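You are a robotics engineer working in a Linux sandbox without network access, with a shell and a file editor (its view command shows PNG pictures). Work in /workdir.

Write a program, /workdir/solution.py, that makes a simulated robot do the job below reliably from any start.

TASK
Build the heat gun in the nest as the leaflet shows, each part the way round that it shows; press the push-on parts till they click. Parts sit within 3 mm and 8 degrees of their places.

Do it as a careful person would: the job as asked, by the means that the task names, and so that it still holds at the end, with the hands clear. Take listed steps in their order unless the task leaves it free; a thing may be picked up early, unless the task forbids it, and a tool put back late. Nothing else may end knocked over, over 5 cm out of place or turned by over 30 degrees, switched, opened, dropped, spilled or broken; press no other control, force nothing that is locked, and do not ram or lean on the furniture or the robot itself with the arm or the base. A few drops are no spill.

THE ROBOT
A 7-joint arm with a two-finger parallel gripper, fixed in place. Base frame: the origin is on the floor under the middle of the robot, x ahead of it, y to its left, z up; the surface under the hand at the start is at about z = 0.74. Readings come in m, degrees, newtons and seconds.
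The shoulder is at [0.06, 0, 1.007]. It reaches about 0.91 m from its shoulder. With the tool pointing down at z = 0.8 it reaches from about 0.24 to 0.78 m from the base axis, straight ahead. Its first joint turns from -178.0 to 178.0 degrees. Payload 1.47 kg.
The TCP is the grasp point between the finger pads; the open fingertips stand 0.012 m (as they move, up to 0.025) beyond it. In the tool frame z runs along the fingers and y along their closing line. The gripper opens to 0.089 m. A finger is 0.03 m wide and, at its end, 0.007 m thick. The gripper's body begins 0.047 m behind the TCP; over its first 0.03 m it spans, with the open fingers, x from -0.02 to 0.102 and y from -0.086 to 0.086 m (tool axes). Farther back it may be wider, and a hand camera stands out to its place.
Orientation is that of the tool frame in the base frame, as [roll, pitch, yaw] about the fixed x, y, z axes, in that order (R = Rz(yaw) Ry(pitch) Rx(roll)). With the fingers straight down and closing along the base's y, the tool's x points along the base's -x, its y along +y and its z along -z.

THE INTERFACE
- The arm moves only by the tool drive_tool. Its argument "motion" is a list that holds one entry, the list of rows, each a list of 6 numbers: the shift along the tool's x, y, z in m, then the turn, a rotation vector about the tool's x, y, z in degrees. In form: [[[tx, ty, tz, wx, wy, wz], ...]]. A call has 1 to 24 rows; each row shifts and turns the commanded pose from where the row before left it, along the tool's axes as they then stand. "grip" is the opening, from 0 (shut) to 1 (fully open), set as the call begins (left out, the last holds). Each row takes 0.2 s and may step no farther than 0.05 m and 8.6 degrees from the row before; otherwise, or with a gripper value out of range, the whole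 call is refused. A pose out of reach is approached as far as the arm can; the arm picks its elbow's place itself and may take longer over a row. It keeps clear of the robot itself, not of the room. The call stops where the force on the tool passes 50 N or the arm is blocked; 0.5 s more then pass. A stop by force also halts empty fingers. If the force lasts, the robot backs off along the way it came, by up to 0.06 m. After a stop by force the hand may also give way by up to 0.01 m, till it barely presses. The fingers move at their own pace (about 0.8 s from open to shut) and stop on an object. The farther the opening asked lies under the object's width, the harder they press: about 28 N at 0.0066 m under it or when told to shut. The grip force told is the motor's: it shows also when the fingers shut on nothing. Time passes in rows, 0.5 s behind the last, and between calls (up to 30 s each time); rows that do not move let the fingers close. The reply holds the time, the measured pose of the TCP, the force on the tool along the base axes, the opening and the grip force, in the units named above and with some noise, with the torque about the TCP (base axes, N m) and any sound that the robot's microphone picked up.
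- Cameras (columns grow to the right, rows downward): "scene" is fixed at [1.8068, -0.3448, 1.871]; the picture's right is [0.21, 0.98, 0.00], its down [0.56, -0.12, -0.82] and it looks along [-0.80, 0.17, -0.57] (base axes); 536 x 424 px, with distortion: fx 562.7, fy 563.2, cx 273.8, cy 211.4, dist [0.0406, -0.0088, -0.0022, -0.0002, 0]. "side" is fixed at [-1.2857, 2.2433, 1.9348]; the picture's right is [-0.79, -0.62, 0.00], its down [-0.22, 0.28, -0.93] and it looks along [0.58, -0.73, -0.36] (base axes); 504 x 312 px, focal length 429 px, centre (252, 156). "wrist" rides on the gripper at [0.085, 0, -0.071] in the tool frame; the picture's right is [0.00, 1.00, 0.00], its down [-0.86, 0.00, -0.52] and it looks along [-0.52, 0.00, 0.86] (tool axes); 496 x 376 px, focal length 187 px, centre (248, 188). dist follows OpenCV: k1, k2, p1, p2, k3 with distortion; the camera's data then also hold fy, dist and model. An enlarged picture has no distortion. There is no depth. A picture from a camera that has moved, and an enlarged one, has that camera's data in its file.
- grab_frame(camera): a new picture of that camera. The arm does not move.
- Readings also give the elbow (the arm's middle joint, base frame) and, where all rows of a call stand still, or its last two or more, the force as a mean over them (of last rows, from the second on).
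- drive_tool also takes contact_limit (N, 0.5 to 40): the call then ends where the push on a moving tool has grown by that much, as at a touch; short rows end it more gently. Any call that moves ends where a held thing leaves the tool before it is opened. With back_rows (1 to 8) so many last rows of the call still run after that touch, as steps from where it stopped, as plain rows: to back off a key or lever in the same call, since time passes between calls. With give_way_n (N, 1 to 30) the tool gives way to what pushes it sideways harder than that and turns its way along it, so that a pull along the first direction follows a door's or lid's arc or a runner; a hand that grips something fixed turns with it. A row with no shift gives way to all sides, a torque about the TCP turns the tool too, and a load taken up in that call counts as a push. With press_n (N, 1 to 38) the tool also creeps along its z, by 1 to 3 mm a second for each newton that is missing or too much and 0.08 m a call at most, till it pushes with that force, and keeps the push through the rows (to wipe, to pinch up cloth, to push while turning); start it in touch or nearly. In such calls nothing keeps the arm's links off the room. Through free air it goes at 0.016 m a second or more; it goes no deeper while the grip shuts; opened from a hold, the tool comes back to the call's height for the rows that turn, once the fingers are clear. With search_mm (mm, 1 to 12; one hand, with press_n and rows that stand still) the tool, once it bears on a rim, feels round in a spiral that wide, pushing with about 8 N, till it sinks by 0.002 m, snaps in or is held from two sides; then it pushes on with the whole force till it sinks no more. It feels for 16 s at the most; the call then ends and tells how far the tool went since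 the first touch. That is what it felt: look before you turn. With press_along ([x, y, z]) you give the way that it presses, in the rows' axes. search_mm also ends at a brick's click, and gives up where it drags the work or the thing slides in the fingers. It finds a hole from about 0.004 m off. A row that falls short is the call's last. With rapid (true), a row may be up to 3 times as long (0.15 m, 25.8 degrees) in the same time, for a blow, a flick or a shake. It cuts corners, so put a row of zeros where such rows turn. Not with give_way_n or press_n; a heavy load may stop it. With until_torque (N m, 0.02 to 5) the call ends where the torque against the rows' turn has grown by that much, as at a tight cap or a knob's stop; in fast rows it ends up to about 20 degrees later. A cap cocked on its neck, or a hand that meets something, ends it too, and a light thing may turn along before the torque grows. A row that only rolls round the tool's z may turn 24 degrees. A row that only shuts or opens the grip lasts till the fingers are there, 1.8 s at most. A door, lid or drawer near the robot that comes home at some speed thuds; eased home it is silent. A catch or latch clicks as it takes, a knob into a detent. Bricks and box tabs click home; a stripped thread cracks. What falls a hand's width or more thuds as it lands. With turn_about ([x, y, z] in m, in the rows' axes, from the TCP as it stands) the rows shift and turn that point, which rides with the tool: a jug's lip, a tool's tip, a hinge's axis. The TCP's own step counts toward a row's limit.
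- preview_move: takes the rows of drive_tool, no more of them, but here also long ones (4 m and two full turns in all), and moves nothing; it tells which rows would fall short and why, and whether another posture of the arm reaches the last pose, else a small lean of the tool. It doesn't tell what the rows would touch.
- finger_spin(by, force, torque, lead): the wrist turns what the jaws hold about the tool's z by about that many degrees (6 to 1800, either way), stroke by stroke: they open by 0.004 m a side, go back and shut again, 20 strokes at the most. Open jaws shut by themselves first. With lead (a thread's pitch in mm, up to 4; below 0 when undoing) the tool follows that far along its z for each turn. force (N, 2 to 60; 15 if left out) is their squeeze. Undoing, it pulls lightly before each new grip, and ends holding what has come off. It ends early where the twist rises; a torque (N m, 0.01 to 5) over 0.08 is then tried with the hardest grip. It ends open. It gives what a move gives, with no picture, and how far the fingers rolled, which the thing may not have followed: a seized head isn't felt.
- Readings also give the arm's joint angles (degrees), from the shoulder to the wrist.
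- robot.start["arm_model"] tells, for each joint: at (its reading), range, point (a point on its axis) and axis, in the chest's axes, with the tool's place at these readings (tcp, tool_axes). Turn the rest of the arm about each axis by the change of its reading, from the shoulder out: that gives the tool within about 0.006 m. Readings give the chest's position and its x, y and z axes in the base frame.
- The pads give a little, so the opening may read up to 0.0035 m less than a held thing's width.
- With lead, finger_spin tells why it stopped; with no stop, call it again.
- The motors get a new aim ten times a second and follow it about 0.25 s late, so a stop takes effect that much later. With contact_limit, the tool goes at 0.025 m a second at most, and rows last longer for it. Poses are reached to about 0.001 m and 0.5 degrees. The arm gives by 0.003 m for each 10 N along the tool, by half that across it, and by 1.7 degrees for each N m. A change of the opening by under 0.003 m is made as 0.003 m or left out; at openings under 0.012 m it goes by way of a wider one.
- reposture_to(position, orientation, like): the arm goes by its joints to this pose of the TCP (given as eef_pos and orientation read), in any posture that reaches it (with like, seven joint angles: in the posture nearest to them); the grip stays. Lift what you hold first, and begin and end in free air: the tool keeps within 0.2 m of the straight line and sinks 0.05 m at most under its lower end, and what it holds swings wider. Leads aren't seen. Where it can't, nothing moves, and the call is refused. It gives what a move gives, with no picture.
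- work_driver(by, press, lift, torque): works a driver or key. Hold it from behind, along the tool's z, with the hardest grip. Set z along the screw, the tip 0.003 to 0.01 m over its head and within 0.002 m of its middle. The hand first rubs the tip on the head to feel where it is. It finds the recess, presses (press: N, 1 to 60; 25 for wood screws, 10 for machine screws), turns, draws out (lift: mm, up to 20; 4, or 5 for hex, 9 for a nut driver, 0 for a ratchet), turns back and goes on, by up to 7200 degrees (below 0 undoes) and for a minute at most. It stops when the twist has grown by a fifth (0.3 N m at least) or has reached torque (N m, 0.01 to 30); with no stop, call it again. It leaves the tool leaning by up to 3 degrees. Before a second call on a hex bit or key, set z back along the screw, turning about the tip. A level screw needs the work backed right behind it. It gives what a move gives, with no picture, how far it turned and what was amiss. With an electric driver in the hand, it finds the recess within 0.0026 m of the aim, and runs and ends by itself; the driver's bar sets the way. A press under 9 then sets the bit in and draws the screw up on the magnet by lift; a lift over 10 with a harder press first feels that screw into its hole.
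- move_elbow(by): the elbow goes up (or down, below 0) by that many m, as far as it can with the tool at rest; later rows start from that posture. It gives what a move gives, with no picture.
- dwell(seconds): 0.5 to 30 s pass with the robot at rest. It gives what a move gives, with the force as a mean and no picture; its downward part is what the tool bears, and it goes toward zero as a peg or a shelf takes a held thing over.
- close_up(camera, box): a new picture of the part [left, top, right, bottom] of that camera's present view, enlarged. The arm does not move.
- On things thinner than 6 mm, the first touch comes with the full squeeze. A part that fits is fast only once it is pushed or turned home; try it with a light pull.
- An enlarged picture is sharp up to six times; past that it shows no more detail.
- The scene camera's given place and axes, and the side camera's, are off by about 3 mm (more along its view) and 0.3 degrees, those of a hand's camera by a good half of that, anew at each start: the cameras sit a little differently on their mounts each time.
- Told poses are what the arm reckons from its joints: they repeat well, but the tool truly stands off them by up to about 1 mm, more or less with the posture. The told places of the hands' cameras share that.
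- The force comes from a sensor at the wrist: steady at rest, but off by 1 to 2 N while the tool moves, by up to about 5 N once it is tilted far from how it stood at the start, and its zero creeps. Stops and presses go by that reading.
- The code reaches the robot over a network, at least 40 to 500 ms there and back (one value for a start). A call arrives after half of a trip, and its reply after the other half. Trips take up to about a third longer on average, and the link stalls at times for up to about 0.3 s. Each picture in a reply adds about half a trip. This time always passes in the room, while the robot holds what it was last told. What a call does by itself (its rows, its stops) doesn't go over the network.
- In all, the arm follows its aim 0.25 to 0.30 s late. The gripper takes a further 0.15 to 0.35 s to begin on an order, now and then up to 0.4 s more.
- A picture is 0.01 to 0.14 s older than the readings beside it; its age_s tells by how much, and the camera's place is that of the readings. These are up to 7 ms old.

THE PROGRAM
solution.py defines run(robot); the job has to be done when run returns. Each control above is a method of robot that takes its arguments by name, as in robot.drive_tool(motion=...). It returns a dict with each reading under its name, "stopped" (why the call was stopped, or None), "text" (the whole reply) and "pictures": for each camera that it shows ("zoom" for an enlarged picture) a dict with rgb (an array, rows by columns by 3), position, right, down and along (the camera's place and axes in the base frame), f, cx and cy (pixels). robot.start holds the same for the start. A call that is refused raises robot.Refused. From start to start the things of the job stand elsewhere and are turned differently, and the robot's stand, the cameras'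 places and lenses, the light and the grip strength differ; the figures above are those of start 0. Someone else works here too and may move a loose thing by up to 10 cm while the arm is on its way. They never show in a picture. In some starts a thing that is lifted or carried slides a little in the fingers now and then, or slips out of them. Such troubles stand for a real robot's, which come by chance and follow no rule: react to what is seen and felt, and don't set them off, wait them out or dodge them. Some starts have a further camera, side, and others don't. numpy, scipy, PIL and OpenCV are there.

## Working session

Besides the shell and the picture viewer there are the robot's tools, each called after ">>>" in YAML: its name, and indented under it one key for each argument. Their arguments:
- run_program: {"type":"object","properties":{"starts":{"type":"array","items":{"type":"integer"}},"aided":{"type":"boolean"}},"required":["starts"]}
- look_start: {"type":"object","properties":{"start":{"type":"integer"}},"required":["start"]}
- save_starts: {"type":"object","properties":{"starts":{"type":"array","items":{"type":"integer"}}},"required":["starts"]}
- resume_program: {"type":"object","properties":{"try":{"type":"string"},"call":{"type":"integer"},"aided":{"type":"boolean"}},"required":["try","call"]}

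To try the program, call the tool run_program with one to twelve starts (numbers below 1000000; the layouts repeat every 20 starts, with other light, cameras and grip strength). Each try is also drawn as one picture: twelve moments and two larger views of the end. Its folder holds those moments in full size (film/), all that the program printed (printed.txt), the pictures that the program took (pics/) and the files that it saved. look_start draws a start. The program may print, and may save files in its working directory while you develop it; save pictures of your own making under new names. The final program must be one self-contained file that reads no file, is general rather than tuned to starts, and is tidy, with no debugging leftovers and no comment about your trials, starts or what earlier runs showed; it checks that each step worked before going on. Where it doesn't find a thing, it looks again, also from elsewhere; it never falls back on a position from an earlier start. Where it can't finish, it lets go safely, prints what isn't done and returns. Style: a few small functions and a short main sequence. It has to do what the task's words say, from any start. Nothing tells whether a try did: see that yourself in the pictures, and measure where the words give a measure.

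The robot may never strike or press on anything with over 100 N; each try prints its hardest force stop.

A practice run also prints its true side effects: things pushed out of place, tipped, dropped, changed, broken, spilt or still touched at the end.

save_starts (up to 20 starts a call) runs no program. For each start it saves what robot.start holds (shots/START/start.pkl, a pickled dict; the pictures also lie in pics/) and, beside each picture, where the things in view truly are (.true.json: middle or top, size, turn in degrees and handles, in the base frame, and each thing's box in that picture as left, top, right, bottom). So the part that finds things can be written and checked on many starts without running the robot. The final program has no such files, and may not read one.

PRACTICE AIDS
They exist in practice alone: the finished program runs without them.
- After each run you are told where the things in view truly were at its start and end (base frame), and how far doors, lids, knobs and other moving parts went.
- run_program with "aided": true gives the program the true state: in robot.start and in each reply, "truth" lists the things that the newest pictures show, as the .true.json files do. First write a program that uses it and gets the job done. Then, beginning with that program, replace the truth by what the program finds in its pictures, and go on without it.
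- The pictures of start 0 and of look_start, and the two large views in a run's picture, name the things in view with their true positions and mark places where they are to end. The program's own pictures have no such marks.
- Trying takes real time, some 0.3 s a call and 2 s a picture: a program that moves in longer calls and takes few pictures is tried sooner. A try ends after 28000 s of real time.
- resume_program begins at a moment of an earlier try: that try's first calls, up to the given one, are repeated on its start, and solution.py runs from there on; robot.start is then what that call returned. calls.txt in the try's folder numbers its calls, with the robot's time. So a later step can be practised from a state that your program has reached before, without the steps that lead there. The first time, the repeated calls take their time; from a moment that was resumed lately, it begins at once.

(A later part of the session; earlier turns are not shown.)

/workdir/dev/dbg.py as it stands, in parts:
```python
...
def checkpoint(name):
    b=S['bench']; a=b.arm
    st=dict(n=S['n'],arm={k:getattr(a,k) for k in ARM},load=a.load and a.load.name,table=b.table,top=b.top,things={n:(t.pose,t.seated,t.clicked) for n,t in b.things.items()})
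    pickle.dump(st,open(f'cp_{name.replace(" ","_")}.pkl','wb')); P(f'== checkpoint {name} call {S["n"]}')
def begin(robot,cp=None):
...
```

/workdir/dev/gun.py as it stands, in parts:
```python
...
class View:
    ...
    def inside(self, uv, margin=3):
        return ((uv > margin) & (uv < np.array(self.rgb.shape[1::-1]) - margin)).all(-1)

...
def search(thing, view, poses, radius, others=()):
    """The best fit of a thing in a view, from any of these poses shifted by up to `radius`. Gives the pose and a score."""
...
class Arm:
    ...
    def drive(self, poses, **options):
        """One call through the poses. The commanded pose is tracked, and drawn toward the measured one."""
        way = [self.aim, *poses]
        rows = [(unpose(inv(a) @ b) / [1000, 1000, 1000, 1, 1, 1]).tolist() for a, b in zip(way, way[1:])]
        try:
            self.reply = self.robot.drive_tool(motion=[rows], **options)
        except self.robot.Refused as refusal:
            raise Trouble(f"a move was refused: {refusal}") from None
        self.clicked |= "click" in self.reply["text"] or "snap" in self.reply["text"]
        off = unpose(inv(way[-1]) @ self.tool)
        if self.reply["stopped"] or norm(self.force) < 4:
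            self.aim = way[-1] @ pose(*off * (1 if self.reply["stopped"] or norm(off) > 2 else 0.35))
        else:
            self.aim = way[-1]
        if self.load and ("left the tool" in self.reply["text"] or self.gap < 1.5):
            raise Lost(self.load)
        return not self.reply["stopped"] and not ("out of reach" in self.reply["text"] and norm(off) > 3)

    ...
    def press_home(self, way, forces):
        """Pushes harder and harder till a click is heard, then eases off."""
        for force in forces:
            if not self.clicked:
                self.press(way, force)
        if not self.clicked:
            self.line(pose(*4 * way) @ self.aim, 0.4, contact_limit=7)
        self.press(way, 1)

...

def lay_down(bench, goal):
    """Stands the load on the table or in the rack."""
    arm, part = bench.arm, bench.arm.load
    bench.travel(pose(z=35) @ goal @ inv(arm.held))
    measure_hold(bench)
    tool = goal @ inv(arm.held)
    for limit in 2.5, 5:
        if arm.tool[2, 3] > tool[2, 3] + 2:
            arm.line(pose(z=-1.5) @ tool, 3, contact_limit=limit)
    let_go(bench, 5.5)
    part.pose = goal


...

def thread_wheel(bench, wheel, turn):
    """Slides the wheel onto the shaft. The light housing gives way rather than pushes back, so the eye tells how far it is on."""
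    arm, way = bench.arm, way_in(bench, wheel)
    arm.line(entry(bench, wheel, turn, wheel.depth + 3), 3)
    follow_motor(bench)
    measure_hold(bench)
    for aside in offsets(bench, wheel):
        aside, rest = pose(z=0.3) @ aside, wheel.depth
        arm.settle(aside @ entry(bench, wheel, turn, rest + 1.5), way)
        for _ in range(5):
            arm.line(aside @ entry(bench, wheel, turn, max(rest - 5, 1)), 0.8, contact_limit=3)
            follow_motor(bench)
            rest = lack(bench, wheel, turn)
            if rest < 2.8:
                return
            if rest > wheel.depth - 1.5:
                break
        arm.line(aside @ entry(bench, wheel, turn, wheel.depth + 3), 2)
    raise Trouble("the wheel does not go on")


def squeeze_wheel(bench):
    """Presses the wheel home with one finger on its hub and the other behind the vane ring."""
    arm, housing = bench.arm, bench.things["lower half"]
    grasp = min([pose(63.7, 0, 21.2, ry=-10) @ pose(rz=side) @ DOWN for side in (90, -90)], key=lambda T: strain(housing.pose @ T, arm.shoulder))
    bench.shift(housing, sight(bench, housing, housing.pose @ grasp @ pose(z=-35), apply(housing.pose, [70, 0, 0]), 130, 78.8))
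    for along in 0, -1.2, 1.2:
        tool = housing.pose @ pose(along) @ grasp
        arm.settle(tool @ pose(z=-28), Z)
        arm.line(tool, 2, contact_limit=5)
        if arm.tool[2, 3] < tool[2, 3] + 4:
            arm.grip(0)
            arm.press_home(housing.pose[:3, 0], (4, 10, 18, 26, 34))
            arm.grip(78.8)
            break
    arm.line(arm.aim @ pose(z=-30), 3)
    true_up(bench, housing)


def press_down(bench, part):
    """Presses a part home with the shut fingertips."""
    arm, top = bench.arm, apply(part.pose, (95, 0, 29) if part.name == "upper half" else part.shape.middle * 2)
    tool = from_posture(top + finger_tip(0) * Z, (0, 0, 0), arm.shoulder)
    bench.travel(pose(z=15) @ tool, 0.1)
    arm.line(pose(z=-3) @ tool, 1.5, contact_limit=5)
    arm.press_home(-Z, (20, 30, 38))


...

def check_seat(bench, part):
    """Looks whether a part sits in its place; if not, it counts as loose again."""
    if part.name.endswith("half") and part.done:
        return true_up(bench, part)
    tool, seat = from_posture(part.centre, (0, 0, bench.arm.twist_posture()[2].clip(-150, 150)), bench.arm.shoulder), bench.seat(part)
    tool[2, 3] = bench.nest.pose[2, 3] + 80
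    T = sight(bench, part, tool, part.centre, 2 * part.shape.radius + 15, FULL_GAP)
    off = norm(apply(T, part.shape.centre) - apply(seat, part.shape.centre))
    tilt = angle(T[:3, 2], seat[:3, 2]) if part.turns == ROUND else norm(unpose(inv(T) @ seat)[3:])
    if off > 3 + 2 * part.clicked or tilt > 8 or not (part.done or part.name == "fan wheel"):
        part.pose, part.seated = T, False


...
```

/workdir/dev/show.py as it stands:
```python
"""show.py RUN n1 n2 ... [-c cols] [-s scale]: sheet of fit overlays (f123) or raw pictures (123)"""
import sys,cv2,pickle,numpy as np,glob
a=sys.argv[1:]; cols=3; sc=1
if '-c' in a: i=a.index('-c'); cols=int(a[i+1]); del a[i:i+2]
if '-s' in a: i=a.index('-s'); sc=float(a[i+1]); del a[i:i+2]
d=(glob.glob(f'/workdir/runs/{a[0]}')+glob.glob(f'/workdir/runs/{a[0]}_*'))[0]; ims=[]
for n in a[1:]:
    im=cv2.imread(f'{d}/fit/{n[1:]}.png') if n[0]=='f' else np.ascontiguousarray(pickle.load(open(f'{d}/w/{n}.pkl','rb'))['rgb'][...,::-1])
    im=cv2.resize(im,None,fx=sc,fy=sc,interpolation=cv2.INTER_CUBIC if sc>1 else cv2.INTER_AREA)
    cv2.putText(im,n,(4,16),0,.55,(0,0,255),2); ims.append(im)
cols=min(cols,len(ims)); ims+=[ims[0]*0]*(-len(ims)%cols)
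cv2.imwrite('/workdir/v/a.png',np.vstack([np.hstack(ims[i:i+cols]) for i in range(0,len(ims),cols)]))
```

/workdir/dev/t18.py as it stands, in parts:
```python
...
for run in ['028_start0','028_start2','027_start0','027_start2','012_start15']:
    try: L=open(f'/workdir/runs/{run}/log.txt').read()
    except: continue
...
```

View /workdir/runs/032_start1/film.png

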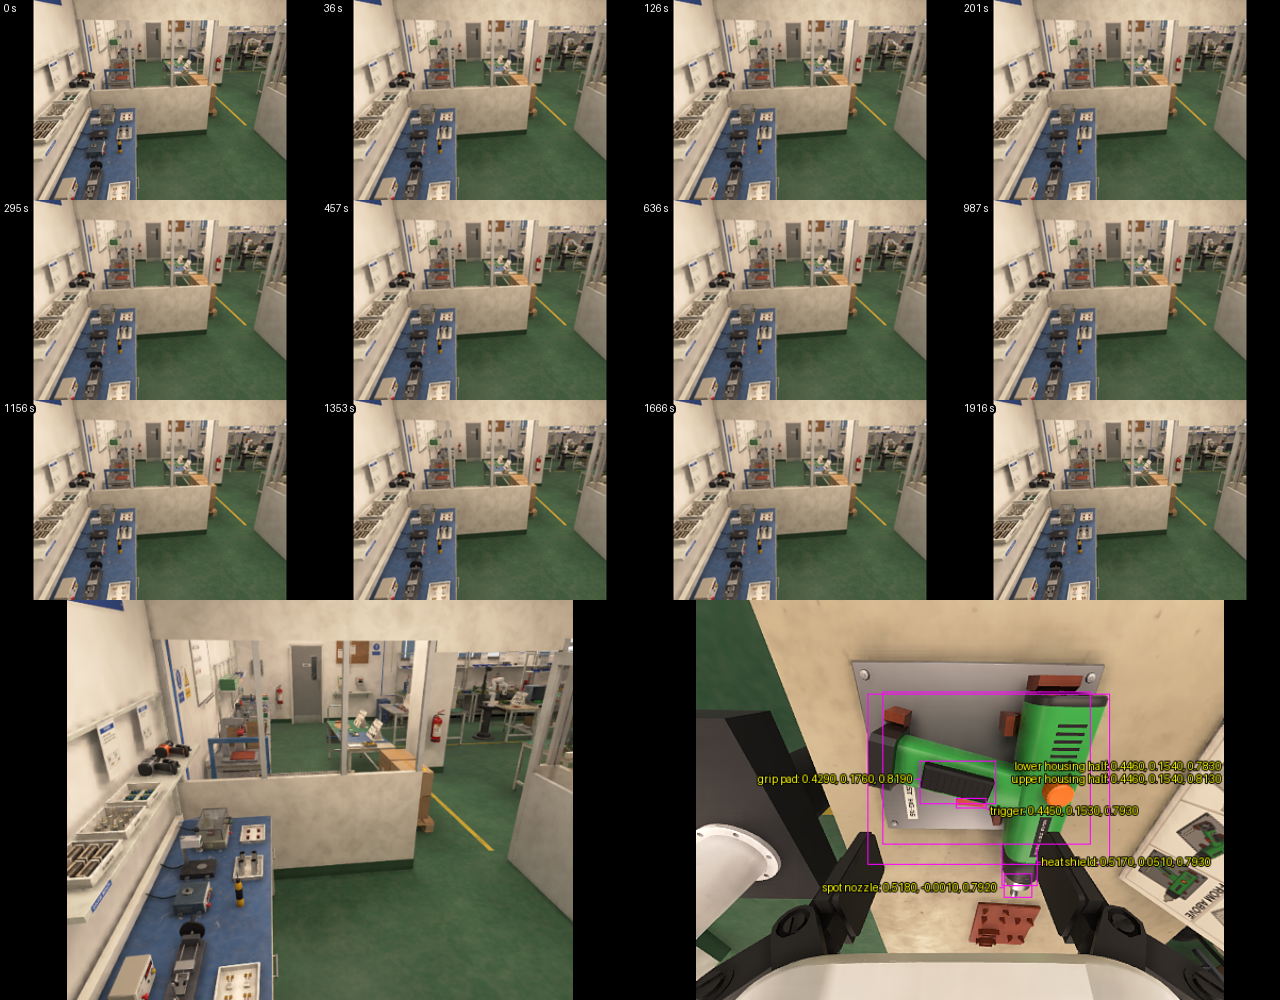

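```bash
cd /workdir; for s in 1 3; do awk '/checkpoint heater call/,/checkpoint vane ring call/' runs/032_start$s/log.txt | grep -E "plan |fit |lack|search|TOUCH|changed" | sed -e 's/the force on the tool changed by as much as was.*/TOUCH/; s/ M\[[^]]*\] J\[[^]]*\]//; s/contact_limit/cl/' | cut -c1-150 > /tmp/o; head -24 /tmp/o; echo ...; tail -12 /tmp/o; done
```

```text
   plan vane ring 23.2s merit 9.5 w8 spread 6.0 short 0.0 tip [97.5 0.3 11.8] z [-0.01 0.00 -1.00] x [-0.00 1.00 0.00] pick [-0 0 27] place [0 0 -18]
       lack(gun) [0.54 0.75 -0.45] [-0.00 -0.00 -0.06]
    fit vane ring [154, 156] [-0.38 -2.02 -0.42 0.01 -0.04 -0.04] score 0.65 [0.71 0.64]
      lack(gun) [0.16 0.50 0.87] [-0.04 0.11 -0.02]
      lack(gun) [0.35 0.16 -0.64] [-0.04 0.01 -0.02]
      lack(gun) [0.06 0.00 0.28] [-0.04 0.11 -0.02]
       lack(gun) [0.23 0.70 1.03] [0.26 -0.23 0.01]
     fit vane ring [163] [0.04 0.04 0.05 -0.40 -0.32 0.30] score 0.67 [0.73]
    fit lower half [162, 165] [0.34 0.07 0.45 0.17 0.08 0.01] score 0.56 [0.56 0.55]
    fit vane ring [166] [0.07 -0.01 -0.01 -0.24 -0.15 0.16] score 0.66 [0.72]
      lack(gun) [-0.37 0.17 0.38] [0.26 0.20 0.14]
      lack(gun) [0.75 0.33 0.58] [-0.24 0.10 0.15]
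      lack(gun) [-0.05 0.63 -0.22] [-0.24 0.10 0.15]
      lack(gun) [-0.15 0.73 -0.12] [-0.24 0.10 0.15]
      lack(gun) [-0.36 -0.74 -0.03] [0.26 -0.30 0.15]
   #172 t498 19r [-0.5 0.2 27.7] {'cl': 5} -> [515.9 151.6 832.1] F[0.2 0.2 0.7] g8.2/28 stopped in row 19: TOUCH
      lack(gun) [0.06 -0.87 -3.83] [0.26 0.10 0.15]
      lack(gun) [0.09 0.25 -0.63] [-0.34 -0.11 -0.35]
    fit vane ring [174] [0.05 -0.02 -0.04 -0.11 -0.06 0.02] score 0.68 [0.73]
   #176 t508 19r [-0.2 0.5 27.8] {'cl': 5} -> [514.1 151.4 831.8] F[0.2 -0.2 0.7] g8.2/28 stopped in row 19: TOUCH
      lack(gun) [0.08 -0.02 -3.56] [-0.03 -0.04 0.03]
      lack(gun) [-0.01 -0.05 -0.56] [-0.13 -0.14 0.03]
    fit vane ring [178] [0.04 0.00 -0.06 -0.08 -0.02 -0.02] score 0.66 [0.72]
      lack(gun) [0.27 0.34 0.47] [0.05 -0.02 0.05]
...
      lack(gun) [0.31 -0.20 0.12] [0.01 -0.17 -0.06]
      lack(gun) [0.31 -0.00 -0.40] [0.01 -0.17 -0.16]
       lack(gun) [0.16 0.20 0.87] [0.01 0.10 0.11]
     fit vane ring [245] [-0.04 0.04 -0.01 -0.43 0.20 0.41] score 0.66 [0.73]
    fit lower half [244, 247] [0.39 -0.13 0.47 0.17 0.16 0.24] score 0.57 [0.57 0.55]
    fit vane ring [248] [0.04 -0.01 -0.03 -0.33 0.06 0.18] score 0.66 [0.72]
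      lack(gun) [0.01 0.29 0.25] [0.44 -0.05 -0.32]
   #250 t693 19r [0.1 0.5 27.6] {'cl': 5} -> [514.6 151.2 831.9] F[-0.3 0.2 0.5] g8.2/28 stopped in row 19: TOUCH
      lack(gun) [0.16 0.70 -2.35] [-0.05 -0.05 0.18]
      lack(gun) [-0.21 -0.41 0.06] [0.00 0.20 0.06]
      lack(gun) [-0.07 -0.83 0.23] [0.00 0.20 0.06]
   fit vane ring [253, 255] [1.74 1.00 -0.32 0.05 -0.05 -0.62] score 0.67 [0.66 0.70]
    lack(gun) [0.18 0.47 -0.50] [-0.00 -0.10 0.07]
   plan vane ring 24.3s merit 9.1 w8 spread 6.0 short 0.0 tip [98.3 -0.0 10.3] z [-0.00 -0.00 -1.00] x [-0.00 1.00 -0.00] pick [-0 0 44] place [0 0 -6
       lack(gun) [-0.09 0.90 0.50] [-0.10 -0.20 -0.14]
    fit vane ring [137, 139] [-3.63 -2.46 -0.09 -0.01 -0.02 -1.88] score 0.37 [0.44 0.44]
      lack(gun) [0.31 0.14 0.28] [-0.12 -0.21 0.24]
      lack(gun) [0.11 1.02 0.50] [0.08 -0.01 -0.16]
       lack(gun) [0.24 -0.69 0.29] [-0.20 -0.03 0.07]
     fit vane ring [145] [2.77 -0.07 0.27 0.04 -2.71 -0.04] score 0.68 [0.72]
    fit lower half [144, 147] [-0.05 -0.21 -0.17 -0.15 0.10 -0.15] score 0.57 [0.59 0.54]
    fit vane ring [148] [0.13 -0.01 0.06 -0.03 -0.23 0.05] score 0.66 [0.71]
      lack(gun) [0.40 0.35 0.01] [0.10 -0.03 -0.09]
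      lack(gun) [0.10 0.29 0.11] [0.10 0.07 -0.09]
   #151 t350 19r [-1.3 0.1 27.6] {'cl': 5} -> [509.5 49.8 831.1] F[0.2 -0.3 0.5] g7.9/28 stopped in row 19: TOUCH
      lack(gun) [-0.01 -0.65 -3.78] [0.20 -0.23 -0.09]
      lack(gun) [-0.00 1.08 -0.49] [0.10 0.27 -0.09]
    fit vane ring [153] [0.03 -0.01 -0.03 -0.06 -0.20 0.07] score 0.65 [0.70]
   #155 t358 19r [-1.4 0.1 27.8] {'cl': 5} -> [507.6 49.9 831.2] F[0.0 0.2 0.1] g7.9/27 stopped in row 19: TOUCH
      lack(gun) [0.33 0.43 -3.92] [-0.23 0.07 -0.26]
      lack(gun) [-0.07 0.43 0.36] [0.14 0.27 0.24]
    fit vane ring [157] [0.02 -0.01 -0.03 -0.05 -0.16 0.06] score 0.65 [0.70]
      lack(gun) [0.19 -0.08 0.40] [-0.11 -0.17 0.18]
   #160 t368 19r [-1.5 0.2 27.5] {'cl': 5} -> [509.4 50.0 831.6] F[0.1 -0.1 -0.4] g7.9/28 stopped in row 19: TOUCH
      lack(gun) [0.43 0.01 -4.38] [-0.11 -0.17 0.18]
      lack(gun) [0.26 0.18 0.41] [0.19 0.43 0.18]
...
    fit vane ring [215, 217] [0.24 0.28 0.56 0.03 -0.27 -0.07] score 0.60 [0.64 0.67]
      lack(gun) [0.27 0.06 -0.16] [-0.26 0.11 -0.04]
      lack(gun) [-0.09 -0.34 0.33] [0.14 -0.09 -0.04]
       lack(gun) [0.05 -0.24 0.88] [0.21 -0.19 -0.19]
     fit vane ring [223] [0.12 -0.03 0.21 0.04 -0.27 -0.19] score 0.71 [0.75]
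    fit lower half [222, 225] [1.03 0.09 0.12 -0.10 0.16 -0.36] score 0.60 [0.61 0.56]
    fit vane ring [226] [0.03 0.00 0.09 -0.03 -0.24 -0.06] score 0.66 [0.71]
      lack(gun) [0.02 0.26 -0.04] [-0.14 0.17 0.03]
      lack(gun) [0.12 -0.67 -0.54] [-0.04 -0.33 0.03]
      lack(gun) [0.09 -0.05 0.80] [-0.00 0.20 -0.22]
      lack(gun) [0.31 -0.26 0.50] [-0.00 0.20 -0.22]
   fit vane ring [231, 233] [0.50 1.29 -0.17 0.01 -0.19 -0.36] score 0.63 [0.66 0.64]
```

```bash
cd /workdir; cat > dev/ins.py <<'E'
"""ins.py RUN...: per part: plan, hold/base fits, insertion outcomes, check"""
import sys,re,glob
for run in sys.argv[1:]:
    print('---',run); L=open(f'/workdir/runs/{run}/log.txt').read().split('\n'); cur=''; inside=None
    for i,l in enumerate(L):
        s=l.strip()
        if s.startswith('plan ') and 'NONE' not in s:
            m=re.search(r'plan (.*?) [\d.]+s merit (\S+) w(\S+) spread (\S+) short (\S+) tip (\[.*?\])',s); cur+=f'\n{m[1]}: m{m[2]} w{m[3]} sh{m[5]} tip{m[6]}'
        if s.startswith('> '): inside=s[2:].split()[0] if s[2:].split()[0] in ('insert','check_seat','take','line_up','thread_wheel','squeeze_wheel','press_down','true_up','lay_down','recover') else inside
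        if s.startswith('#') and 'contact_limit' in s and inside in ('insert','take','press_down','lay_down','squeeze_wheel'):
            m=re.search(r'lack\(gun\) \[(\S+) (\S+) (\S+)\]',L[i+1]); t='changed by' in s
            if m and (t or inside=='insert'): cur+=f" {inside[:3]}{'T' if t else ''}({float(m[1]):.1f},{float(m[3]):.1f})"
        if s.startswith('fit ') and inside in('check_seat','true_up'):
            m=re.search(r'fit (.*?) \[.*?\] (\[.*?\]) score (\S+)',s); cur+=f" {inside[:3]}:{m[1][:4]}{[round(float(x),1) for x in m[2][1:-1].split()]}{m[3]}".replace(', ',' ')
        if s.startswith('!!'): cur+=' !!'+s.split()[1]
        if 'snap' in s: cur+=' SNAP'
        if 'left the tool' in s: cur+=' DROP'
        if s.startswith('> fit_part') and '== checkpoint' in L[i-1] and ' 2 call' in L[i-1] and 'capacitor 2' not in L[i-1]: cur+='\n  '
    print(cur)
E
python dev/ins.py 032_start1 032_start3 | cut -c1-330
```

```text
--- 032_start1

lower half: m12.2 w42 sh0.0 tip[70.1 -96.6 -12.0] ins(-0.4,-1.9) tru:lowe[0.3 0.3 0.2 0.1 0.1 -0.2]0.60
heater: m7.5 w34.9 sh0.0 tip[212.7 -0.1 -5.9] insT(-0.2,-1.1) che:heat[-0.1 0.5 -0.1 -0.3 0.0 0.0]0.69
vane ring: m9.5 w8 sh0.0 tip[97.5 0.3 11.8] insT(0.1,-3.8) insT(0.1,-3.6) insT(0.0,-4.0) insT(-0.5,-3.7) insT(0.3,-4.1) insT(0.1,-4.0) insT(-0.1,-4.0) insT(-0.2,-25.0) insT(0.0,-24.9) insT(0.3,-4.0) insT(0.5,-3.5) !!insert !!build_in layT(0.2,-2.1)
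vane ring: m9.5 w8 sh0.0 tip[97.8 0.3 12.6] insT(0.2,-2.4) che:vane[1.7 1.0 -0.3 0.1 -0.1 -0.6]0.67
motor: m2.2 w27.8 sh4.8 tip[82.1 0.1 1.4] ins(0.4,0.8) che:moto[-1.6 0.4 -0.5 -0.0 1.5 -0.4]0.54
fan wheel: m5.9 w44.4 sh0.0 tip[453.1 -132.7 -42.5] layT(-0.3,-1.5)
fan wheel: m9.2 w16 sh0.0 tip[41.5 0.4 16.2] SNAP tru:lowe[-0.2 -0.0 0.2 0.4 0.2 0.1]0.58 tru:lowe[0.5 0.2 -0.1 0.3 0.0 -0.1]0.57 che:fan [1.7 -0.2 0.7 0.1 -0.5 0.6]0.74
air grille: m14.1 w6 sh0.0 tip[7.2 0.2 12.1] ins(0.3,-0.9) che:air [-0.3 1.0 0.1 0.0 -0.0 0.2]0.68
trigger: m10.2 w30.2 sh1.3 tip[98.9 -73.1 -0.4] !!sight !!take !!build_in
trigger: m10.7 w30.2 sh1.3 tip[98.9 -73.1 -0.4] ins(0.2,-0.8) che:trig[0.4 -0.2 -0.4 1.0 3.4 -0.2]0.72
switch: m12.1 w26 sh1.3 tip[64.4 -62.4 -0.1] ins(-0.0,-1.2) che:swit[0.1 1.1 0.2 -0.1 -0.3 0.1]0.67
board: m11.0 w18.1 sh0.0 tip[69.6 -98.4 1.3] insT(0.2,-2.5) che:boar[-0.1 0.8 1.5 -0.2 0.1 -0.4]0.73
cutout: m6.5 w24 sh4.7 tip[86.9 -33.8 -0.4] ins(0.2,-0.2) che:cuto[-0.2 0.2 1.2 1.2 -0.5 -0.1]0.75
inlet: m7.6 w17 sh2.2 tip[69.9 -153.0 1.5] ins(0.1,-0.7) che:inle[0.0 -0.7 0.9 0.3 0.3 -0.1]0.73
capacitor: m5.3 w26 sh1.3 tip[58.2 -138.6 -0.2] ins(0.3,-0.5) che:capa[0.5 -0.6 0.7 1.8 -0.7 0.3]0.75 tru:lowe[0.4 -0.9 0.0 0.2 0.1 0.1]0.54 tru:lowe[0.7 0.5 0.0 0.2 0.1 0.2]0.55
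   che:heat[-0.6 0.4 -0.0 0.3 0.5 0.0]0.74
   che:vane[0.1 0.5 0.4 -0.1 -0.6 -0.1]0.58
   che:moto[0.7 -0.2 0.5 -0.0 0.4 0.6]0.66
   che:fan [1.9 -0.5 0.8 0.1 -0.8 0.7]0.74
   che:air [-0.4 -0.1 0.1 -0.1 -0.7 -0.0]0.59
   che:trig[0.3 0.2 -0.2 1.4 4.3 2.5]0.72
   che:swit[-1.0 -0.3 1.5 -0.1 0.2 0.1]0.74
   che:boar[-0.5 0.5 1.9 0.5 -0.5 -0.0]0.66
   che:cuto[-0.7 -0.0 1.1 0.0 -0.1 0.0]0.69
   che:inle[-0.3 0.1 0.7 0.2 -0.1 -0.1]0.71
   che:capa[-0.4 0.4 1.0 -0.1 0.1 0.2]0.77
upper half: m2.8 w42 sh0.0 tip[70.0 -100.0 3.2] insT(-0.3,-3.6) ins(-0.1,0.3) preT(0.3,-5.9) SNAP tru:uppe[0.3 0.2 0.4 -0.1 0.0 -0.4]0.66
heat shield: m10.7 w57.0 sh0.0 tip[192.9 1.1 -11.6] ins(-1.2,0.6) SNAP che:heat[0.1 -0.3 -0.5 -0.6 0.0 0.1]0.70
nozzle: m9.8 w39.6 sh0.0 tip[241.2 1.8 -10.0] insT(-5.3,-0.1) SNAP che:nozz[0.1 -0.4 -0.3 0.0 -0.2 -0.2]0.66
knob: m10.5 w22 sh0.0 tip[75.3 1.1 31.9] ins(-0.2,-1.3) SNAP che:knob[0.2 -0.7 -1.0 0.5 -0.3 -0.0]0.61
grip pad: m10.3 w23 sh0.0 tip[72.4 -86.6 24.6] ins(0.2,-1.4) SNAP che:grip[-0.6 -1.8 -4.3 -0.7 -1.3 0.1]0.61 tru:uppe[0.0 -1.6 0.3 -0.1 0.1 0.1]0.68
   che:heat[1.0 -0.1 0.1 -0.3 1.1 0.3]0.72
   che:nozz[0.9 0.1 -0.6 0.1 0.5 0.2]0.58
   che:knob[-2.0 -1.7 -1.4 0.6 -0.1 -0.1]0.62
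   che:grip[-1.4 -2.2 -3.9 -0.4 -1.5 0.1]0.62
--- 032_start3

lower half: m12.6 w42 sh0.0 tip[70.1 -96.6 -12.0] insT(-0.0,-1.1) tru:lowe[0.4 0.2 -0.3 -0.1 0.0 -0.1]0.60
heater: m5.9 w34.9 sh0.0 tip[213.9 -0.1 -4.3] ins(1.0,-0.9) che:heat[-0.4 -0.5 -0.5 -0.8 0.3 0.0]0.68
vane ring: m9.1 w8 sh0.0 tip[98.3 -0.0 10.3] insT(-0.0,-3.8) insT(0.3,-3.9) insT(0.4,-4.4) insT(-0.1,-4.0) insT(-0.2,-4.0) insT(0.4,-4.0) insT(0.3,-4.5) insT(0.1,-3.7) insT(0.1,-4.5) insT(-0.1,-4.5) insT(0.2,-4.2) !!insert !!build_in layT(0.1,-12.2) layT(-0.9,-12.7)
vane ring: m10.0 w8 sh0.0 tip[98.3 -18.2 8.7] ins(0.1,-0.5) che:vane[0.5 1.3 -0.2 0.0 -0.2 -0.4]0.63
motor: m2.3 w27.8 sh4.8 tip[83.8 -0.1 0.8] ins(0.3,0.1) che:moto[-1.7 0.6 -0.8 -0.7 -0.9 -0.3]0.59
fan wheel: m5.8 w44.4 sh0.0 tip[411.5 -118.7 -45.1] layT(-0.3,-2.4)
fan wheel: m9.5 w16 sh0.0 tip[42.0 1.9 15.1] SNAP tru:lowe[0.2 -0.3 0.3 -0.1 0.1 -0.4]0.60 tru:lowe[-0.6 -0.2 0.2 -0.1 0.1 -0.0]0.60 che:fan [2.1 -0.1 -0.6 0.1 -0.7 0.6]0.75
air grille: m13.9 w6 sh0.3 tip[6.1 -0.2 11.5] ins(0.2,0.3) che:air [-0.2 0.6 -0.5 0.0 -0.3 -0.1]0.66
trigger: m10.7 w30.2 sh1.3 tip[98.1 -72.9 -0.3] ins(0.1,-0.4) che:trig[0.2 0.6 -0.8 1.1 3.9 -3.6]0.74
switch: m12.0 w26 sh1.3 tip[63.9 -63.0 -0.4] insT(0.1,-0.6) che:swit[-0.8 0.0 -0.1 0.0 -0.4 0.0]0.73
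board: m11.0 w18.1 sh0.7 tip[69.3 -97.8 0.4] ins(-0.3,-0.8) che:boar[-0.2 0.8 0.9 -0.3 0.1 0.1]0.72
cutout: m5.7 w24 sh2.5 tip[85.3 -36.3 0.5] ins(0.2,0.2) che:cuto[-0.0 1.2 1.0 -0.4 0.0 -0.2]0.77
inlet: m14.2 w24 sh0.3 tip[54.8 -150.9 0.9] ins(0.5,-1.2) che:inle[-0.1 0.8 0.0 0.4 -0.0 -0.1]0.75
capacitor: m4.5 w26 sh1.3 tip[57.4 -140.9 -0.3] ins(0.2,-0.3) che:capa[0.3 0.6 1.1 -0.2 -0.2 -0.0]0.75 tru:lowe[-0.1 0.6 0.5 -0.1 0.1 0.1]0.53 tru:lowe[0.4 0.5 0.1 -0.1 0.0 -0.1]0.53
   che:heat[0.3 -0.1 -0.5 0.3 0.4 -0.0]0.76
   che:vane[0.5 -0.1 -0.3 -0.1 -0.6 -0.0]0.57
   che:moto[1.2 -0.2 -0.1 0.0 0.2 0.6]0.63
   che:fan [2.6 -0.3 -0.3 -0.0 -1.0 0.5]0.73
   che:air [-0.3 0.8 -0.4 0.1 -0.3 0.1]0.63
   che:trig[-0.3 -0.4 -0.5 1.2 4.2 -2.5]0.74
   che:swit[-0.0 -0.1 0.6 0.0 -0.3 0.0]0.77
   che:boar[0.1 0.1 0.4 0.5 -0.1 0.4]0.70
   che:cuto[-0.3 0.4 0.6 -0.1 0.1 -0.1]0.73
   che:inle[0.2 -0.1 0.0 0.2 -0.1 -0.1]0.74
   che:capa[-0.0 0.1 0.7 0.1 0.1 0.0]0.75
upper half: m7.7 w58 sh0.0 tip[48.0 0.6 1.1] insT(0.8,-3.7) insT(0.0,1.1) SNAP tru:uppe[-0.2 -0.3 -0.3 -0.2 0.1 0.0]0.69
heat shield: m10.8 w57.0 sh0.0 tip[193.1 -0.1 -12.7] ins(0.2,0.0) SNAP che:heat[-0.9 -0.3 0.2 -0.1 0.4 0.2]0.71
nozzle: m10.5 w39.6 sh0.0 tip[237.3 -0.3 -12.6] insT(-3.9,-0.2) SNAP che:nozz[0.1 0.1 0.1 0.0 -0.1 -0.5]0.57
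knob: m10.8 w22 sh0.0 tip[75.7 0.3 31.1] insT(-0.1,-2.6) insT(-0.4,-4.3) preT(0.6,-4.3) SNAP che:knob[0.6 2.2 -0.5 0.7 0.2 -0.0]0.64
grip pad: m10.3 w23 sh0.0 tip[71.5 -87.8 23.6] ins(0.2,-0.1) SNAP che:grip[0.3 1.9 -3.7 -1.1 -2.2 0.5]0.54 tru:uppe[-0.0 2.0 -0.1 -0.3 0.1 0.2]0.70
   che:heat[2.1 0.4 -1.0 -0.4 -0.0 0.1]0.75
   che:nozz[2.1 0.4 -0.5 -0.0 -0.1 -0.7]0.58
   che:knob[1.3 0.5 -2.9 -1.1 0.2 -0.5]0.64
   che:grip[1.1 0.3 -4.0 -0.2 -0.7 0.2]0.59
```

```bash
cd /workdir; for s in 1 3; do awk '/> thread_wheel/,/checkpoint fan wheel call/' runs/032_start$s/log.txt | grep -vE "^ *> (measure|follow|sight)" | sed -e 's/the force on the tool changed by as much as was.*/TOUCH/; s/ J\[[^]]*\]//; s/contact_limit/cl/' | cut -c1-165 > /tmp/o$s; done; grep -c . /tmp/o1 /tmp/o3; awk '/squeeze_wheel/,/true_up/' /tmp/o1;  awk '/squeeze_wheel/,/true_up/' /tmp/o3; grep "fit " /tmp/o1 | head -30 | cut -c1-90; grep "fit " /tmp/o3 | head -8 | cut -c1-90; grep -h "fit grip pad\|fit fan wheel" runs/032_start3/log.txt
```

```text
/tmp/o1:143
/tmp/o3:52
  > squeeze_wheel 
    #379 t988 7r [-76.1 22.8 -38.4] {'grip': 0.887} -> [439.0 184.0 875.4] F[-0.3 0.0 -0.4] M[0.01 -0.03 0.02] g78.5/0 
       lack(gun) [-0.35 0.53 -0.27] [0.37 0.22 0.08]
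    #381 t991 7r [75.1 -4.4 25.3]  -> [514.4 181.4 849.2] F[-0.3 -0.1 -0.2] M[0.02 -0.02 0.02] g78.5/0 
    fit lower half [380, 382] [-2.50 1.27 1.34 0.27 0.79 -0.91] score 0.60 [0.61 0.58]
   #383 t995 3r [1.5 -1.1 6.0]  -> [515.5 181.8 842.7] F[-0.4 0.0 -0.3] M[0.01 -0.04 0.02] g78.5/0 
      lack(gun) [0.08 0.37 0.55] [0.02 -0.05 0.35]
   #384 t999 14r [0.1 0.1 27.8] {'cl': 5} -> [515.5 177.6 815.1] F[-0.3 -0.1 -0.3] M[0.02 -0.03 0.03] g78.5/0 
      lack(gun) [0.40 0.19 0.52] [0.02 0.03 -0.14]
   #385 t1005 1r [0.0 0.0 0.0] {'grip': 0.0} -> [515.8 178.3 818.2] F[-2.3 -0.2 4.5] M[0.44 -0.01 0.05] g70.7/28 heard: snap
   #386 t1007 4r [0.0 0.0 0.0] {'press_n': 1} -> [515.7 178.2 818.2] F[-2.2 2.3 5.0] M[0.43 0.00 0.03] g70.7/28 
   #387 t1009 1r [0.0 -0.0 0.0] {'grip': 0.887} -> [515.8 178.4 819.0] F[-0.4 0.2 -0.4] M[-0.01 -0.04 0.01] g79.2/0 
   #388 t1012 10r [-0.0 -0.0 -30.0]  -> [515.5 181.7 845.8] F[-0.4 -0.1 -0.4] M[0.01 -0.04 0.03] g79.2/0 
      lack(gun) [-1.23 0.37 2.32] [0.98 0.09 0.08]
   > true_up lower half
  > squeeze_wheel 
    #292 t678 7r [-76.3 20.1 -39.5] {'grip': 0.887} -> [442.1 88.7 875.0] F[0.1 -0.1 -0.5] M[0.01 0.03 -0.01] g78.8/0 
       lack(gun) [0.22 -0.28 0.21] [-0.01 0.03 -0.17]
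    #294 t680 7r [74.9 -4.5 25.2]  -> [517.1 87.3 849.4] F[0.0 0.0 -0.4] M[0.00 0.01 0.00] g78.8/0 
    fit lower half [293, 295] [0.19 -0.17 0.05 -0.38 0.11 -0.05] score 0.59 [0.60 0.57]
   #296 t683 3r [0.1 0.3 7.3]  -> [517.0 86.1 842.4] F[0.2 -0.3 -0.4] M[0.04 0.06 -0.02] g78.8/0 
      lack(gun) [0.55 0.03 -0.15] [-0.19 0.11 -0.10]
   #297 t684 3r [-0.0 0.2 0.1]  -> [516.8 85.4 842.1] F[-0.1 0.6 -0.5] M[-0.10 0.00 0.00] g78.8/0 
      lack(gun) [-0.15 0.31 0.15] [-0.19 0.31 -0.07]
   #298 t688 14r [0.1 -0.1 27.9] {'cl': 5} -> [516.4 80.8 814.4] F[0.2 0.3 -0.2] M[-0.05 0.04 -0.01] g78.8/0 
      lack(gun) [0.01 0.32 0.26] [0.01 0.06 0.19]
   #299 t693 1r [0.0 -0.0 0.0] {'grip': 0.0} -> [517.1 80.8 817.2] F[-2.1 -0.2 4.5] M[0.35 0.05 0.04] g71.2/28 heard: snap
   #300 t695 4r [0.0 -0.0 0.0] {'press_n': 1} -> [517.1 80.7 817.2] F[-3.9 2.0 5.8] M[0.33 0.05 -0.02] g71.2/27 
   #301 t697 1r [0.0 0.0 0.0] {'grip': 0.887} -> [517.1 80.7 818.3] F[-0.2 0.4 -0.5] M[-0.07 -0.02 0.01] g78.5/0 
   #302 t700 11r [0.0 0.0 -30.0]  -> [517.4 83.9 843.7] F[0.0 0.3 -0.7] M[-0.07 0.01 0.00] g78.5/0 
      lack(gun) [-1.97 0.00 3.44] [0.94 -0.19 -0.10]
   > true_up lower half
    fit motor [312] [0.13 -0.49 0.01 -0.00 0.01 -0.13] score 0.59 [0.66]
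    fit fan wheel [313] [0.18 -0.00 0.20 0.01 -0.08 -0.02] score 0.70 [0.73]
    fit motor [318] [2.40 -0.45 0.03 0.00 -0.01 -0.67] score 0.59 [0.64]
    fit motor [320] [3.46 0.09 -0.02 -0.00 0.01 -0.70] score 0.58 [0.66]
    fit motor [322] [-0.16 0.21 -0.03 -0.00 0.01 -0.09] score 0.64 [0.69]
    fit motor [324] [0.45 -0.12 -0.02 -0.00 0.01 -0.14] score 0.65 [0.70]
    fit motor [326] [-0.19 0.07 -0.02 -0.00 0.01 0.37] score 0.66 [0.72]
    fit motor [333] [0.19 -0.17 -0.01 -0.00 0.01 -0.86] score 0.65 [0.71]
    fit motor [335] [0.17 -0.14 -0.02 -0.00 0.02 0.44] score 0.59 [0.66]
    fit motor [337] [-0.20 0.04 -0.02 -0.00 0.01 -0.24] score 0.64 [0.69]
    fit motor [339] [0.02 0.01 -0.01 -0.00 0.02 0.59] score 0.67 [0.71]
    fit motor [341] [0.41 0.04 -0.02 -0.00 0.01 -0.54] score 0.66 [0.70]
    fit motor [346] [-0.18 -0.09 -0.01 -0.00 0.02 0.19] score 0.66 [0.71]
    fit motor [348] [0.09 0.17 -0.02 -0.00 0.01 -0.32] score 0.66 [0.71]
    fit motor [350] [0.45 -0.24 0.01 -0.00 0.01 0.55] score 0.69 [0.73]
    fit motor [352] [0.39 -0.25 0.01 -0.00 0.02 -0.35] score 0.67 [0.71]
    fit motor [354] [-0.43 0.20 -0.01 -0.00 0.01 0.25] score 0.68 [0.72]
    fit motor [358] [0.72 -0.18 0.01 -0.00 0.02 -0.40] score 0.67 [0.71]
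    fit motor [363] [0.27 -0.18 0.02 -0.00 0.02 -0.04] score 0.64 [0.68]
    fit motor [367] [-0.16 0.34 -0.00 -0.00 0.02 -0.17] score 0.65 [0.69]
    fit motor [371] [-0.59 -0.24 0.00 -0.00 0.02 0.02] score 0.66 [0.70]
    fit motor [373] [0.14 0.12 0.00 -0.00 0.02 0.21] score 0.66 [0.71]
    fit motor [375] [-0.48 0.09 -0.01 -0.00 0.01 0.28] score 0.68 [0.71]
    fit motor [377] [-0.12 0.07 -0.00 -0.00 0.00 0.19] score 0.68 [0.71]
    fit lower half [380, 382] [-2.50 1.27 1.34 0.27 0.79 -0.91] score 0.60 [0.61 0.58]
     fit lower half [390, 392] [-0.16 -0.04 0.19 0.38 0.21 0.08] score 0.58 [0.58 0.58]
     fit lower half [398, 400] [0.50 0.22 -0.10 0.26 0.02 -0.10] score 0.57 [0.56 0.57]
   fit fan wheel [402, 404] [1.67 -0.19 0.68 0.12 -0.49 0.63] score 0.74 [0.76 0.77]
    fit motor [284] [-0.22 0.17 -0.03 0.00 0.01 -0.18] score 0.60 [0.66]
    fit fan wheel [285] [0.00 -0.01 0.05 -0.03 0.16 0.07] score 0.69 [0.72]
    fit motor [288] [0.16 -0.32 -0.01 -0.00 0.01 -0.19] score 0.58 [0.64]
    fit motor [290] [-0.23 0.38 -0.01 0.00 0.00 0.22] score 0.68 [0.72]
    fit lower half [293, 295] [0.19 -0.17 0.05 -0.38 0.11 -0.05] score 0.59 [0.60 0.57]
     fit lower half [304, 306] [0.21 -0.27 0.30 -0.07 0.12 -0.43] score 0.60 [0.60 0.59]
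     fit lower half [312, 314] [-0.57 -0.21 0.16 -0.09 0.08 -0.00] score 0.60 [0.60 0.59]
   fit fan wheel [316, 318] [2.09 -0.11 -0.55 0.12 -0.73 0.56] score 0.75 [0.78 0.77]
    fit fan wheel [259, 261] [-0.55 1.44 -0.39 0.14 0.15 0.55] score 0.71 [0.74 0.77]
    fit fan wheel [267] [-0.73 -0.02 -0.89 0.02 1.21 0.06] score 0.71 [0.75]
    fit fan wheel [271, 273] [4.05 -2.11 -0.68 -0.04 0.03 0.38] score 0.74 [0.76 0.75]
     fit fan wheel [279] [0.20 -0.03 0.30 -0.12 0.07 0.37] score 0.66 [0.72]
    fit fan wheel [282] [-0.05 -0.02 0.05 -0.07 0.13 0.13] score 0.67 [0.71]
    fit fan wheel [285] [0.00 -0.01 0.05 -0.03 0.16 0.07] score 0.69 [0.72]
   fit fan wheel [316, 318] [2.09 -0.11 -0.55 0.12 -0.73 0.56] score 0.75 [0.78 0.77]
   fit fan wheel [507, 509] [2.62 -0.27 -0.34 -0.03 -0.99 0.54] score 0.73 [0.77 0.77]
    fit grip pad [651, 653] [-0.00 0.13 0.02 -0.06 0.15 -0.10] score 0.57 [0.57 0.58]
     fit grip pad [663] [-1.59 -0.34 1.59 -0.31 -1.62 0.64] score 0.52 [0.57]
    fit grip pad [666] [0.03 0.20 -0.13 0.15 0.56 -0.49] score 0.52 [0.58]
   fit grip pad [675, 677] [0.29 1.86 -3.72 -1.11 -2.20 0.45] score 0.54 [0.55 0.56]
   fit grip pad [695, 697] [1.06 0.31 -4.02 -0.20 -0.71 0.18] score 0.59 [0.55 0.63]
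```

```bash
cd /workdir; python dev/show.py 032_start3 f316 f318 f285 f653 f675 f697 -c 3; awk '/> thread_wheel/,/squeeze_wheel/' runs/032_start1/log.txt | grep -E "^ *#|lack" | sed -e 's/the force on the tool changed by as much as was.*/TOUCH/; s/ M\[.*J\[[^]]*\]//; s/contact_limit/cl/' | paste - - | tr -s ' ' | cut -c1-170
```

```text
 #311 t875 16r [0.6 -2.0 45.7] -> [515.6 223.3 832.5] F[0.0 0.0 0.1] g16.0/28 	 lack(gun) [-0.45 0.52 1.38] [0.06 -0.25 0.07]
 #314 t879 1r [-0.4 1.5 -1.0] -> [514.5 222.1 833.5] F[-0.3 0.0 -0.1] g16.0/28 	 #315 t881 3r [0.4 -0.0 -0.3] -> [515.5 222.2 833.8] F[0.0 -0.1 0.0] g16.0/28 
 lack(gun) [0.12 0.16 0.59] [-0.04 0.24 0.21]	 #316 t883 3r [0.0 0.0 -0.2] -> [515.7 221.8 834.6] F[-0.2 0.0 0.0] g16.0/28 
 lack(gun) [-0.28 -0.03 -0.21] [-0.04 0.24 0.21]	 #317 t886 8r [0.1 6.4 0.0] {'cl': 3} -> [514.8 215.4 834.6] F[0.7 0.7 0.1] g16.0/28 
 lack(gun) [-0.19 0.64 -0.20] [-0.04 -0.27 -0.29]	 #319 t889 7r [0.3 5.1 -0.0] {'cl': 3} -> [515.7 212.1 834.9] F[0.9 1.1 0.1] g16.0/28 stopped in row 7: TOUCH
 lack(gun) [1.72 -0.33 -0.47] [-0.05 -0.16 -0.02]	 #321 t892 7r [0.4 5.0 0.4] {'cl': 3} -> [515.4 212.3 834.5] F[0.6 0.4 0.4] g16.0/28 stopped in row 4: TOUCH
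 lack(gun) [5.30 0.35 -0.09] [-0.25 -0.26 0.88]	 #323 t895 7r [0.9 5.0 0.1] {'cl': 3} -> [515.9 212.0 834.4] F[0.8 0.3 0.2] g16.0/28 stopped in row 4: TOUCH
 lack(gun) [4.72 0.24 -0.02] [-0.04 0.04 0.57]	 #325 t898 7r [0.4 5.0 -0.0] {'cl': 3} -> [515.4 212.4 835.0] F[1.9 1.8 0.0] g16.0/28 stopped in row 5: TOUCH
 lack(gun) [5.37 0.69 -0.63] [0.07 0.03 0.11]	 #327 t902 3r [0.3 -5.2 0.7] -> [515.5 217.3 833.9] F[-0.3 0.0 0.1] g16.0/28 
 lack(gun) [-0.34 0.47 0.44] [0.08 0.03 -0.25]	 #328 t903 1r [-0.2 1.4 0.5] -> [515.2 215.9 832.7] F[-0.5 0.3 -0.1] g16.0/28 
 #329 t904 3r [0.1 -0.1 -0.3] -> [515.3 215.8 833.1] F[-0.3 0.0 0.2] g16.0/28 	 lack(gun) [-0.34 0.19 0.60] [0.08 0.03 -0.25]
 #330 t906 3r [0.1 -0.1 -0.2] -> [515.2 215.8 833.1] F[-0.3 0.0 0.1] g16.0/28 	 lack(gun) [-0.34 0.29 0.60] [0.08 0.03 -0.25]
 #331 t908 3r [0.1 -0.1 -0.2] -> [515.4 216.1 833.5] F[-0.4 -0.1 -0.6] g16.0/28 	 lack(gun) [-0.04 0.10 0.20] [0.08 0.03 0.25]
 #332 t911 9r [0.3 6.5 -0.1] {'cl': 3} -> [516.1 212.0 833.9] F[0.1 0.3 0.1] g16.0/28 stopped in row 9: TOUCH	 lack(gun) [2.49 -0.70 -0.20] [-0.22 -0.17 0.35]
 #334 t914 7r [-0.1 5.0 0.1] {'cl': 3} -> [515.8 212.2 834.3] F[0.4 0.7 0.1] g16.0/29 stopped in row 4: TOUCH	 lack(gun) [5.29 -0.09 -0.61] [-0.22 -0.06 0.81]
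 #336 t917 7r [-0.2 5.0 0.6] {'cl': 3} -> [516.1 212.2 833.9] F[0.3 0.4 0.3] g16.0/28 stopped in row 5: TOUCH	 lack(gun) [4.95 -0.79 -0.21] [0.11 -0.17 -0.03]
 #338 t920 7r [-0.3 5.0 0.2] {'cl': 3} -> [515.9 212.4 834.4] F[0.6 0.7 0.2] g16.0/28 stopped in row 5: TOUCH	 lack(gun) [5.20 -0.26 -0.73] [0.02 0.22 -0.29]
 #340 t923 7r [-0.4 5.0 0.7] {'cl': 3} -> [516.2 212.0 833.9] F[0.2 0.6 0.3] g16.0/28 stopped in row 5: TOUCH	 lack(gun) [4.76 -0.94 -0.23] [-0.36 0.02 -0.29]
 #342 t926 3r [-0.9 -4.9 0.3] -> [514.3 217.1 833.0] F[-0.3 -0.1 0.0] g16.0/28 	 lack(gun) [0.03 1.28 0.66] [0.25 0.02 0.35]
 #343 t927 1r [1.5 1.5 -1.5] -> [516.6 215.7 835.7] F[-0.3 0.0 0.0] g16.0/28 	 #344 t929 3r [-0.0 0.1 0.3] -> [516.9 215.4 835.1] F[-0.3 -0.3 0.0] g16.0/28 
 lack(gun) [-0.18 -0.36 -0.17] [0.25 0.02 -0.25]	 #345 t932 9r [0.3 6.5 -0.0] {'cl': 3} -> [516.4 211.7 835.4] F[0.4 0.5 0.2] g16.0/28 stopped in row 8: TOUCH
 lack(gun) [2.67 0.13 -0.46] [0.15 0.02 -0.25]	 #347 t935 7r [0.2 5.0 0.4] {'cl': 3} -> [516.9 211.3 834.6] F[0.5 0.8 0.3] g16.0/28 stopped in row 5: TOUCH
 lack(gun) [4.53 -0.59 0.33] [0.17 -0.08 0.17]	 #349 t938 7r [0.0 5.0 -0.4] {'cl': 3} -> [516.2 211.3 835.3] F[0.7 0.5 0.1] g16.0/28 stopped in row 6: TOUCH
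 lack(gun) [5.05 0.38 -0.38] [-0.12 -0.18 0.59]	 #351 t941 7r [0.2 5.0 0.3] {'cl': 3} -> [516.9 210.8 834.9] F[0.4 0.5 0.4] g16.0/28 stopped in row 4: TOUCH
 lack(gun) [4.64 -0.71 0.04] [-0.31 0.11 -0.37]	 #353 t944 7r [-0.5 5.0 -0.1] {'cl': 3} -> [516.3 211.3 834.9] F[0.3 0.6 0.2] g16.0/28 stopped in row 4: TOUCH
 lack(gun) [5.54 -0.27 0.06] [-0.09 -0.09 0.09]	 #355 t947 3r [-0.4 -5.3 0.0] -> [516.1 216.8 834.8] F[-0.4 -0.1 -0.2] g16.0/28 
 lack(gun) [-0.03 0.06 0.16] [0.52 0.01 -0.06]	 #356 t948 1r [0.2 1.6 1.0] -> [516.2 215.1 833.7] F[-0.4 -0.3 -0.2] g16.0/28 
 #357 t951 9r [0.4 6.5 -0.1] {'cl': 3} -> [516.1 212.2 834.1] F[0.0 0.8 -0.1] g16.0/28 stopped in row 8: TOUCH	 lack(gun) [3.63 0.09 -0.20] [-0.08 -0.09 -0.16]
 #359 t953 2r [-0.1 -3.7 0.2] -> [516.9 216.4 832.9] F[0.0 -0.1 -0.5] g16.0/28 	 lack(gun) [0.58 -0.49 1.01] [-0.06 0.41 -0.16]
 #360 t955 1r [-1.2 1.8 -1.2] -> [514.5 213.1 834.2] F[-0.4 -0.1 -0.3] g16.0/28 	 #361 t956 3r [0.2 -0.5 -0.2] -> [515.2 214.6 834.7] F[-0.4 -0.1 -0.3] g16.0/28 
 lack(gun) [0.22 -0.07 0.06] [0.04 0.01 -0.16]	 #362 t959 9r [0.4 6.6 -0.1] {'cl': 3} -> [515.2 212.0 834.8] F[-0.1 0.7 -0.5] g16.0/28 stopped in row 8: TOUCH
 lack(gun) [4.16 -0.08 -0.04] [-0.06 0.01 -0.16]	 #364 t962 2r [-0.5 -3.6 0.1] -> [514.3 215.2 834.9] F[-0.3 -0.2 -0.4] g16.0/28 
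 lack(gun) [-0.40 0.67 -0.11] [0.06 0.01 0.38]	 #365 t963 1r [-0.1 1.4 1.7] -> [514.7 214.3 832.9] F[0.1 0.0 0.1] g16.0/28 
 #366 t965 9r [0.3 6.6 -0.1] {'cl': 3} -> [514.5 211.8 833.5] F[0.1 0.5 -0.4] g16.0/28 stopped in row 7: TOUCH	 lack(gun) [4.32 -0.02 -0.41] [-0.24 -0.19 0.49]
 #368 t968 2r [0.3 -3.9 0.5] -> [514.9 216.4 833.1] F[-0.4 -0.3 -0.4] g16.0/28 	 lack(gun) [0.58 0.27 -0.01] [0.28 0.40 -0.25]
 #369 t970 2r [2.1 1.6 -2.6] -> [517.0 214.6 835.5] F[-0.4 -0.1 -0.4] g16.0/28 	 lack(gun) [0.27 0.05 0.15] [0.28 0.30 -0.25]
 #370 t972 9r [0.4 6.6 -0.1] {'cl': 3} -> [517.3 210.4 835.6] F[0.3 0.6 -0.2] g16.0/28 stopped in row 9: TOUCH	 lack(gun) [2.70 -0.31 0.05] [-0.02 0.20 -0.25]
 #372 t975 7r [-0.3 5.0 -0.1] {'cl': 3} -> [516.9 210.4 835.7] F[0.5 0.6 -0.4] g16.0/28 stopped in row 5: TOUCH	 lack(gun) [5.08 -0.29 -0.03] [-0.20 -0.10 -0.16]
 #374 t979 7r [0.1 5.0 -0.1] {'cl': 3} -> [516.6 205.4 835.4] F[0.0 0.0 -0.3] g16.0/28 	 lack(gun) [-0.14 0.04 0.29] [0.32 -0.10 -0.37]
 #376 t982 3r [0.1 2.1 -0.1] {'cl': 3} -> [516.5 203.8 835.5] F[-0.2 -0.1 -0.3] g16.0/28 	 lack(gun) [0.33 0.09 0.19] [0.34 -0.10 -0.06]
 #378 t985 1r [-0.0 -0.0 0.0] {'grip': 0.23} -> [516.5 203.9 835.4] F[-0.3 -0.2 -0.2] g20.4/0 	
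```

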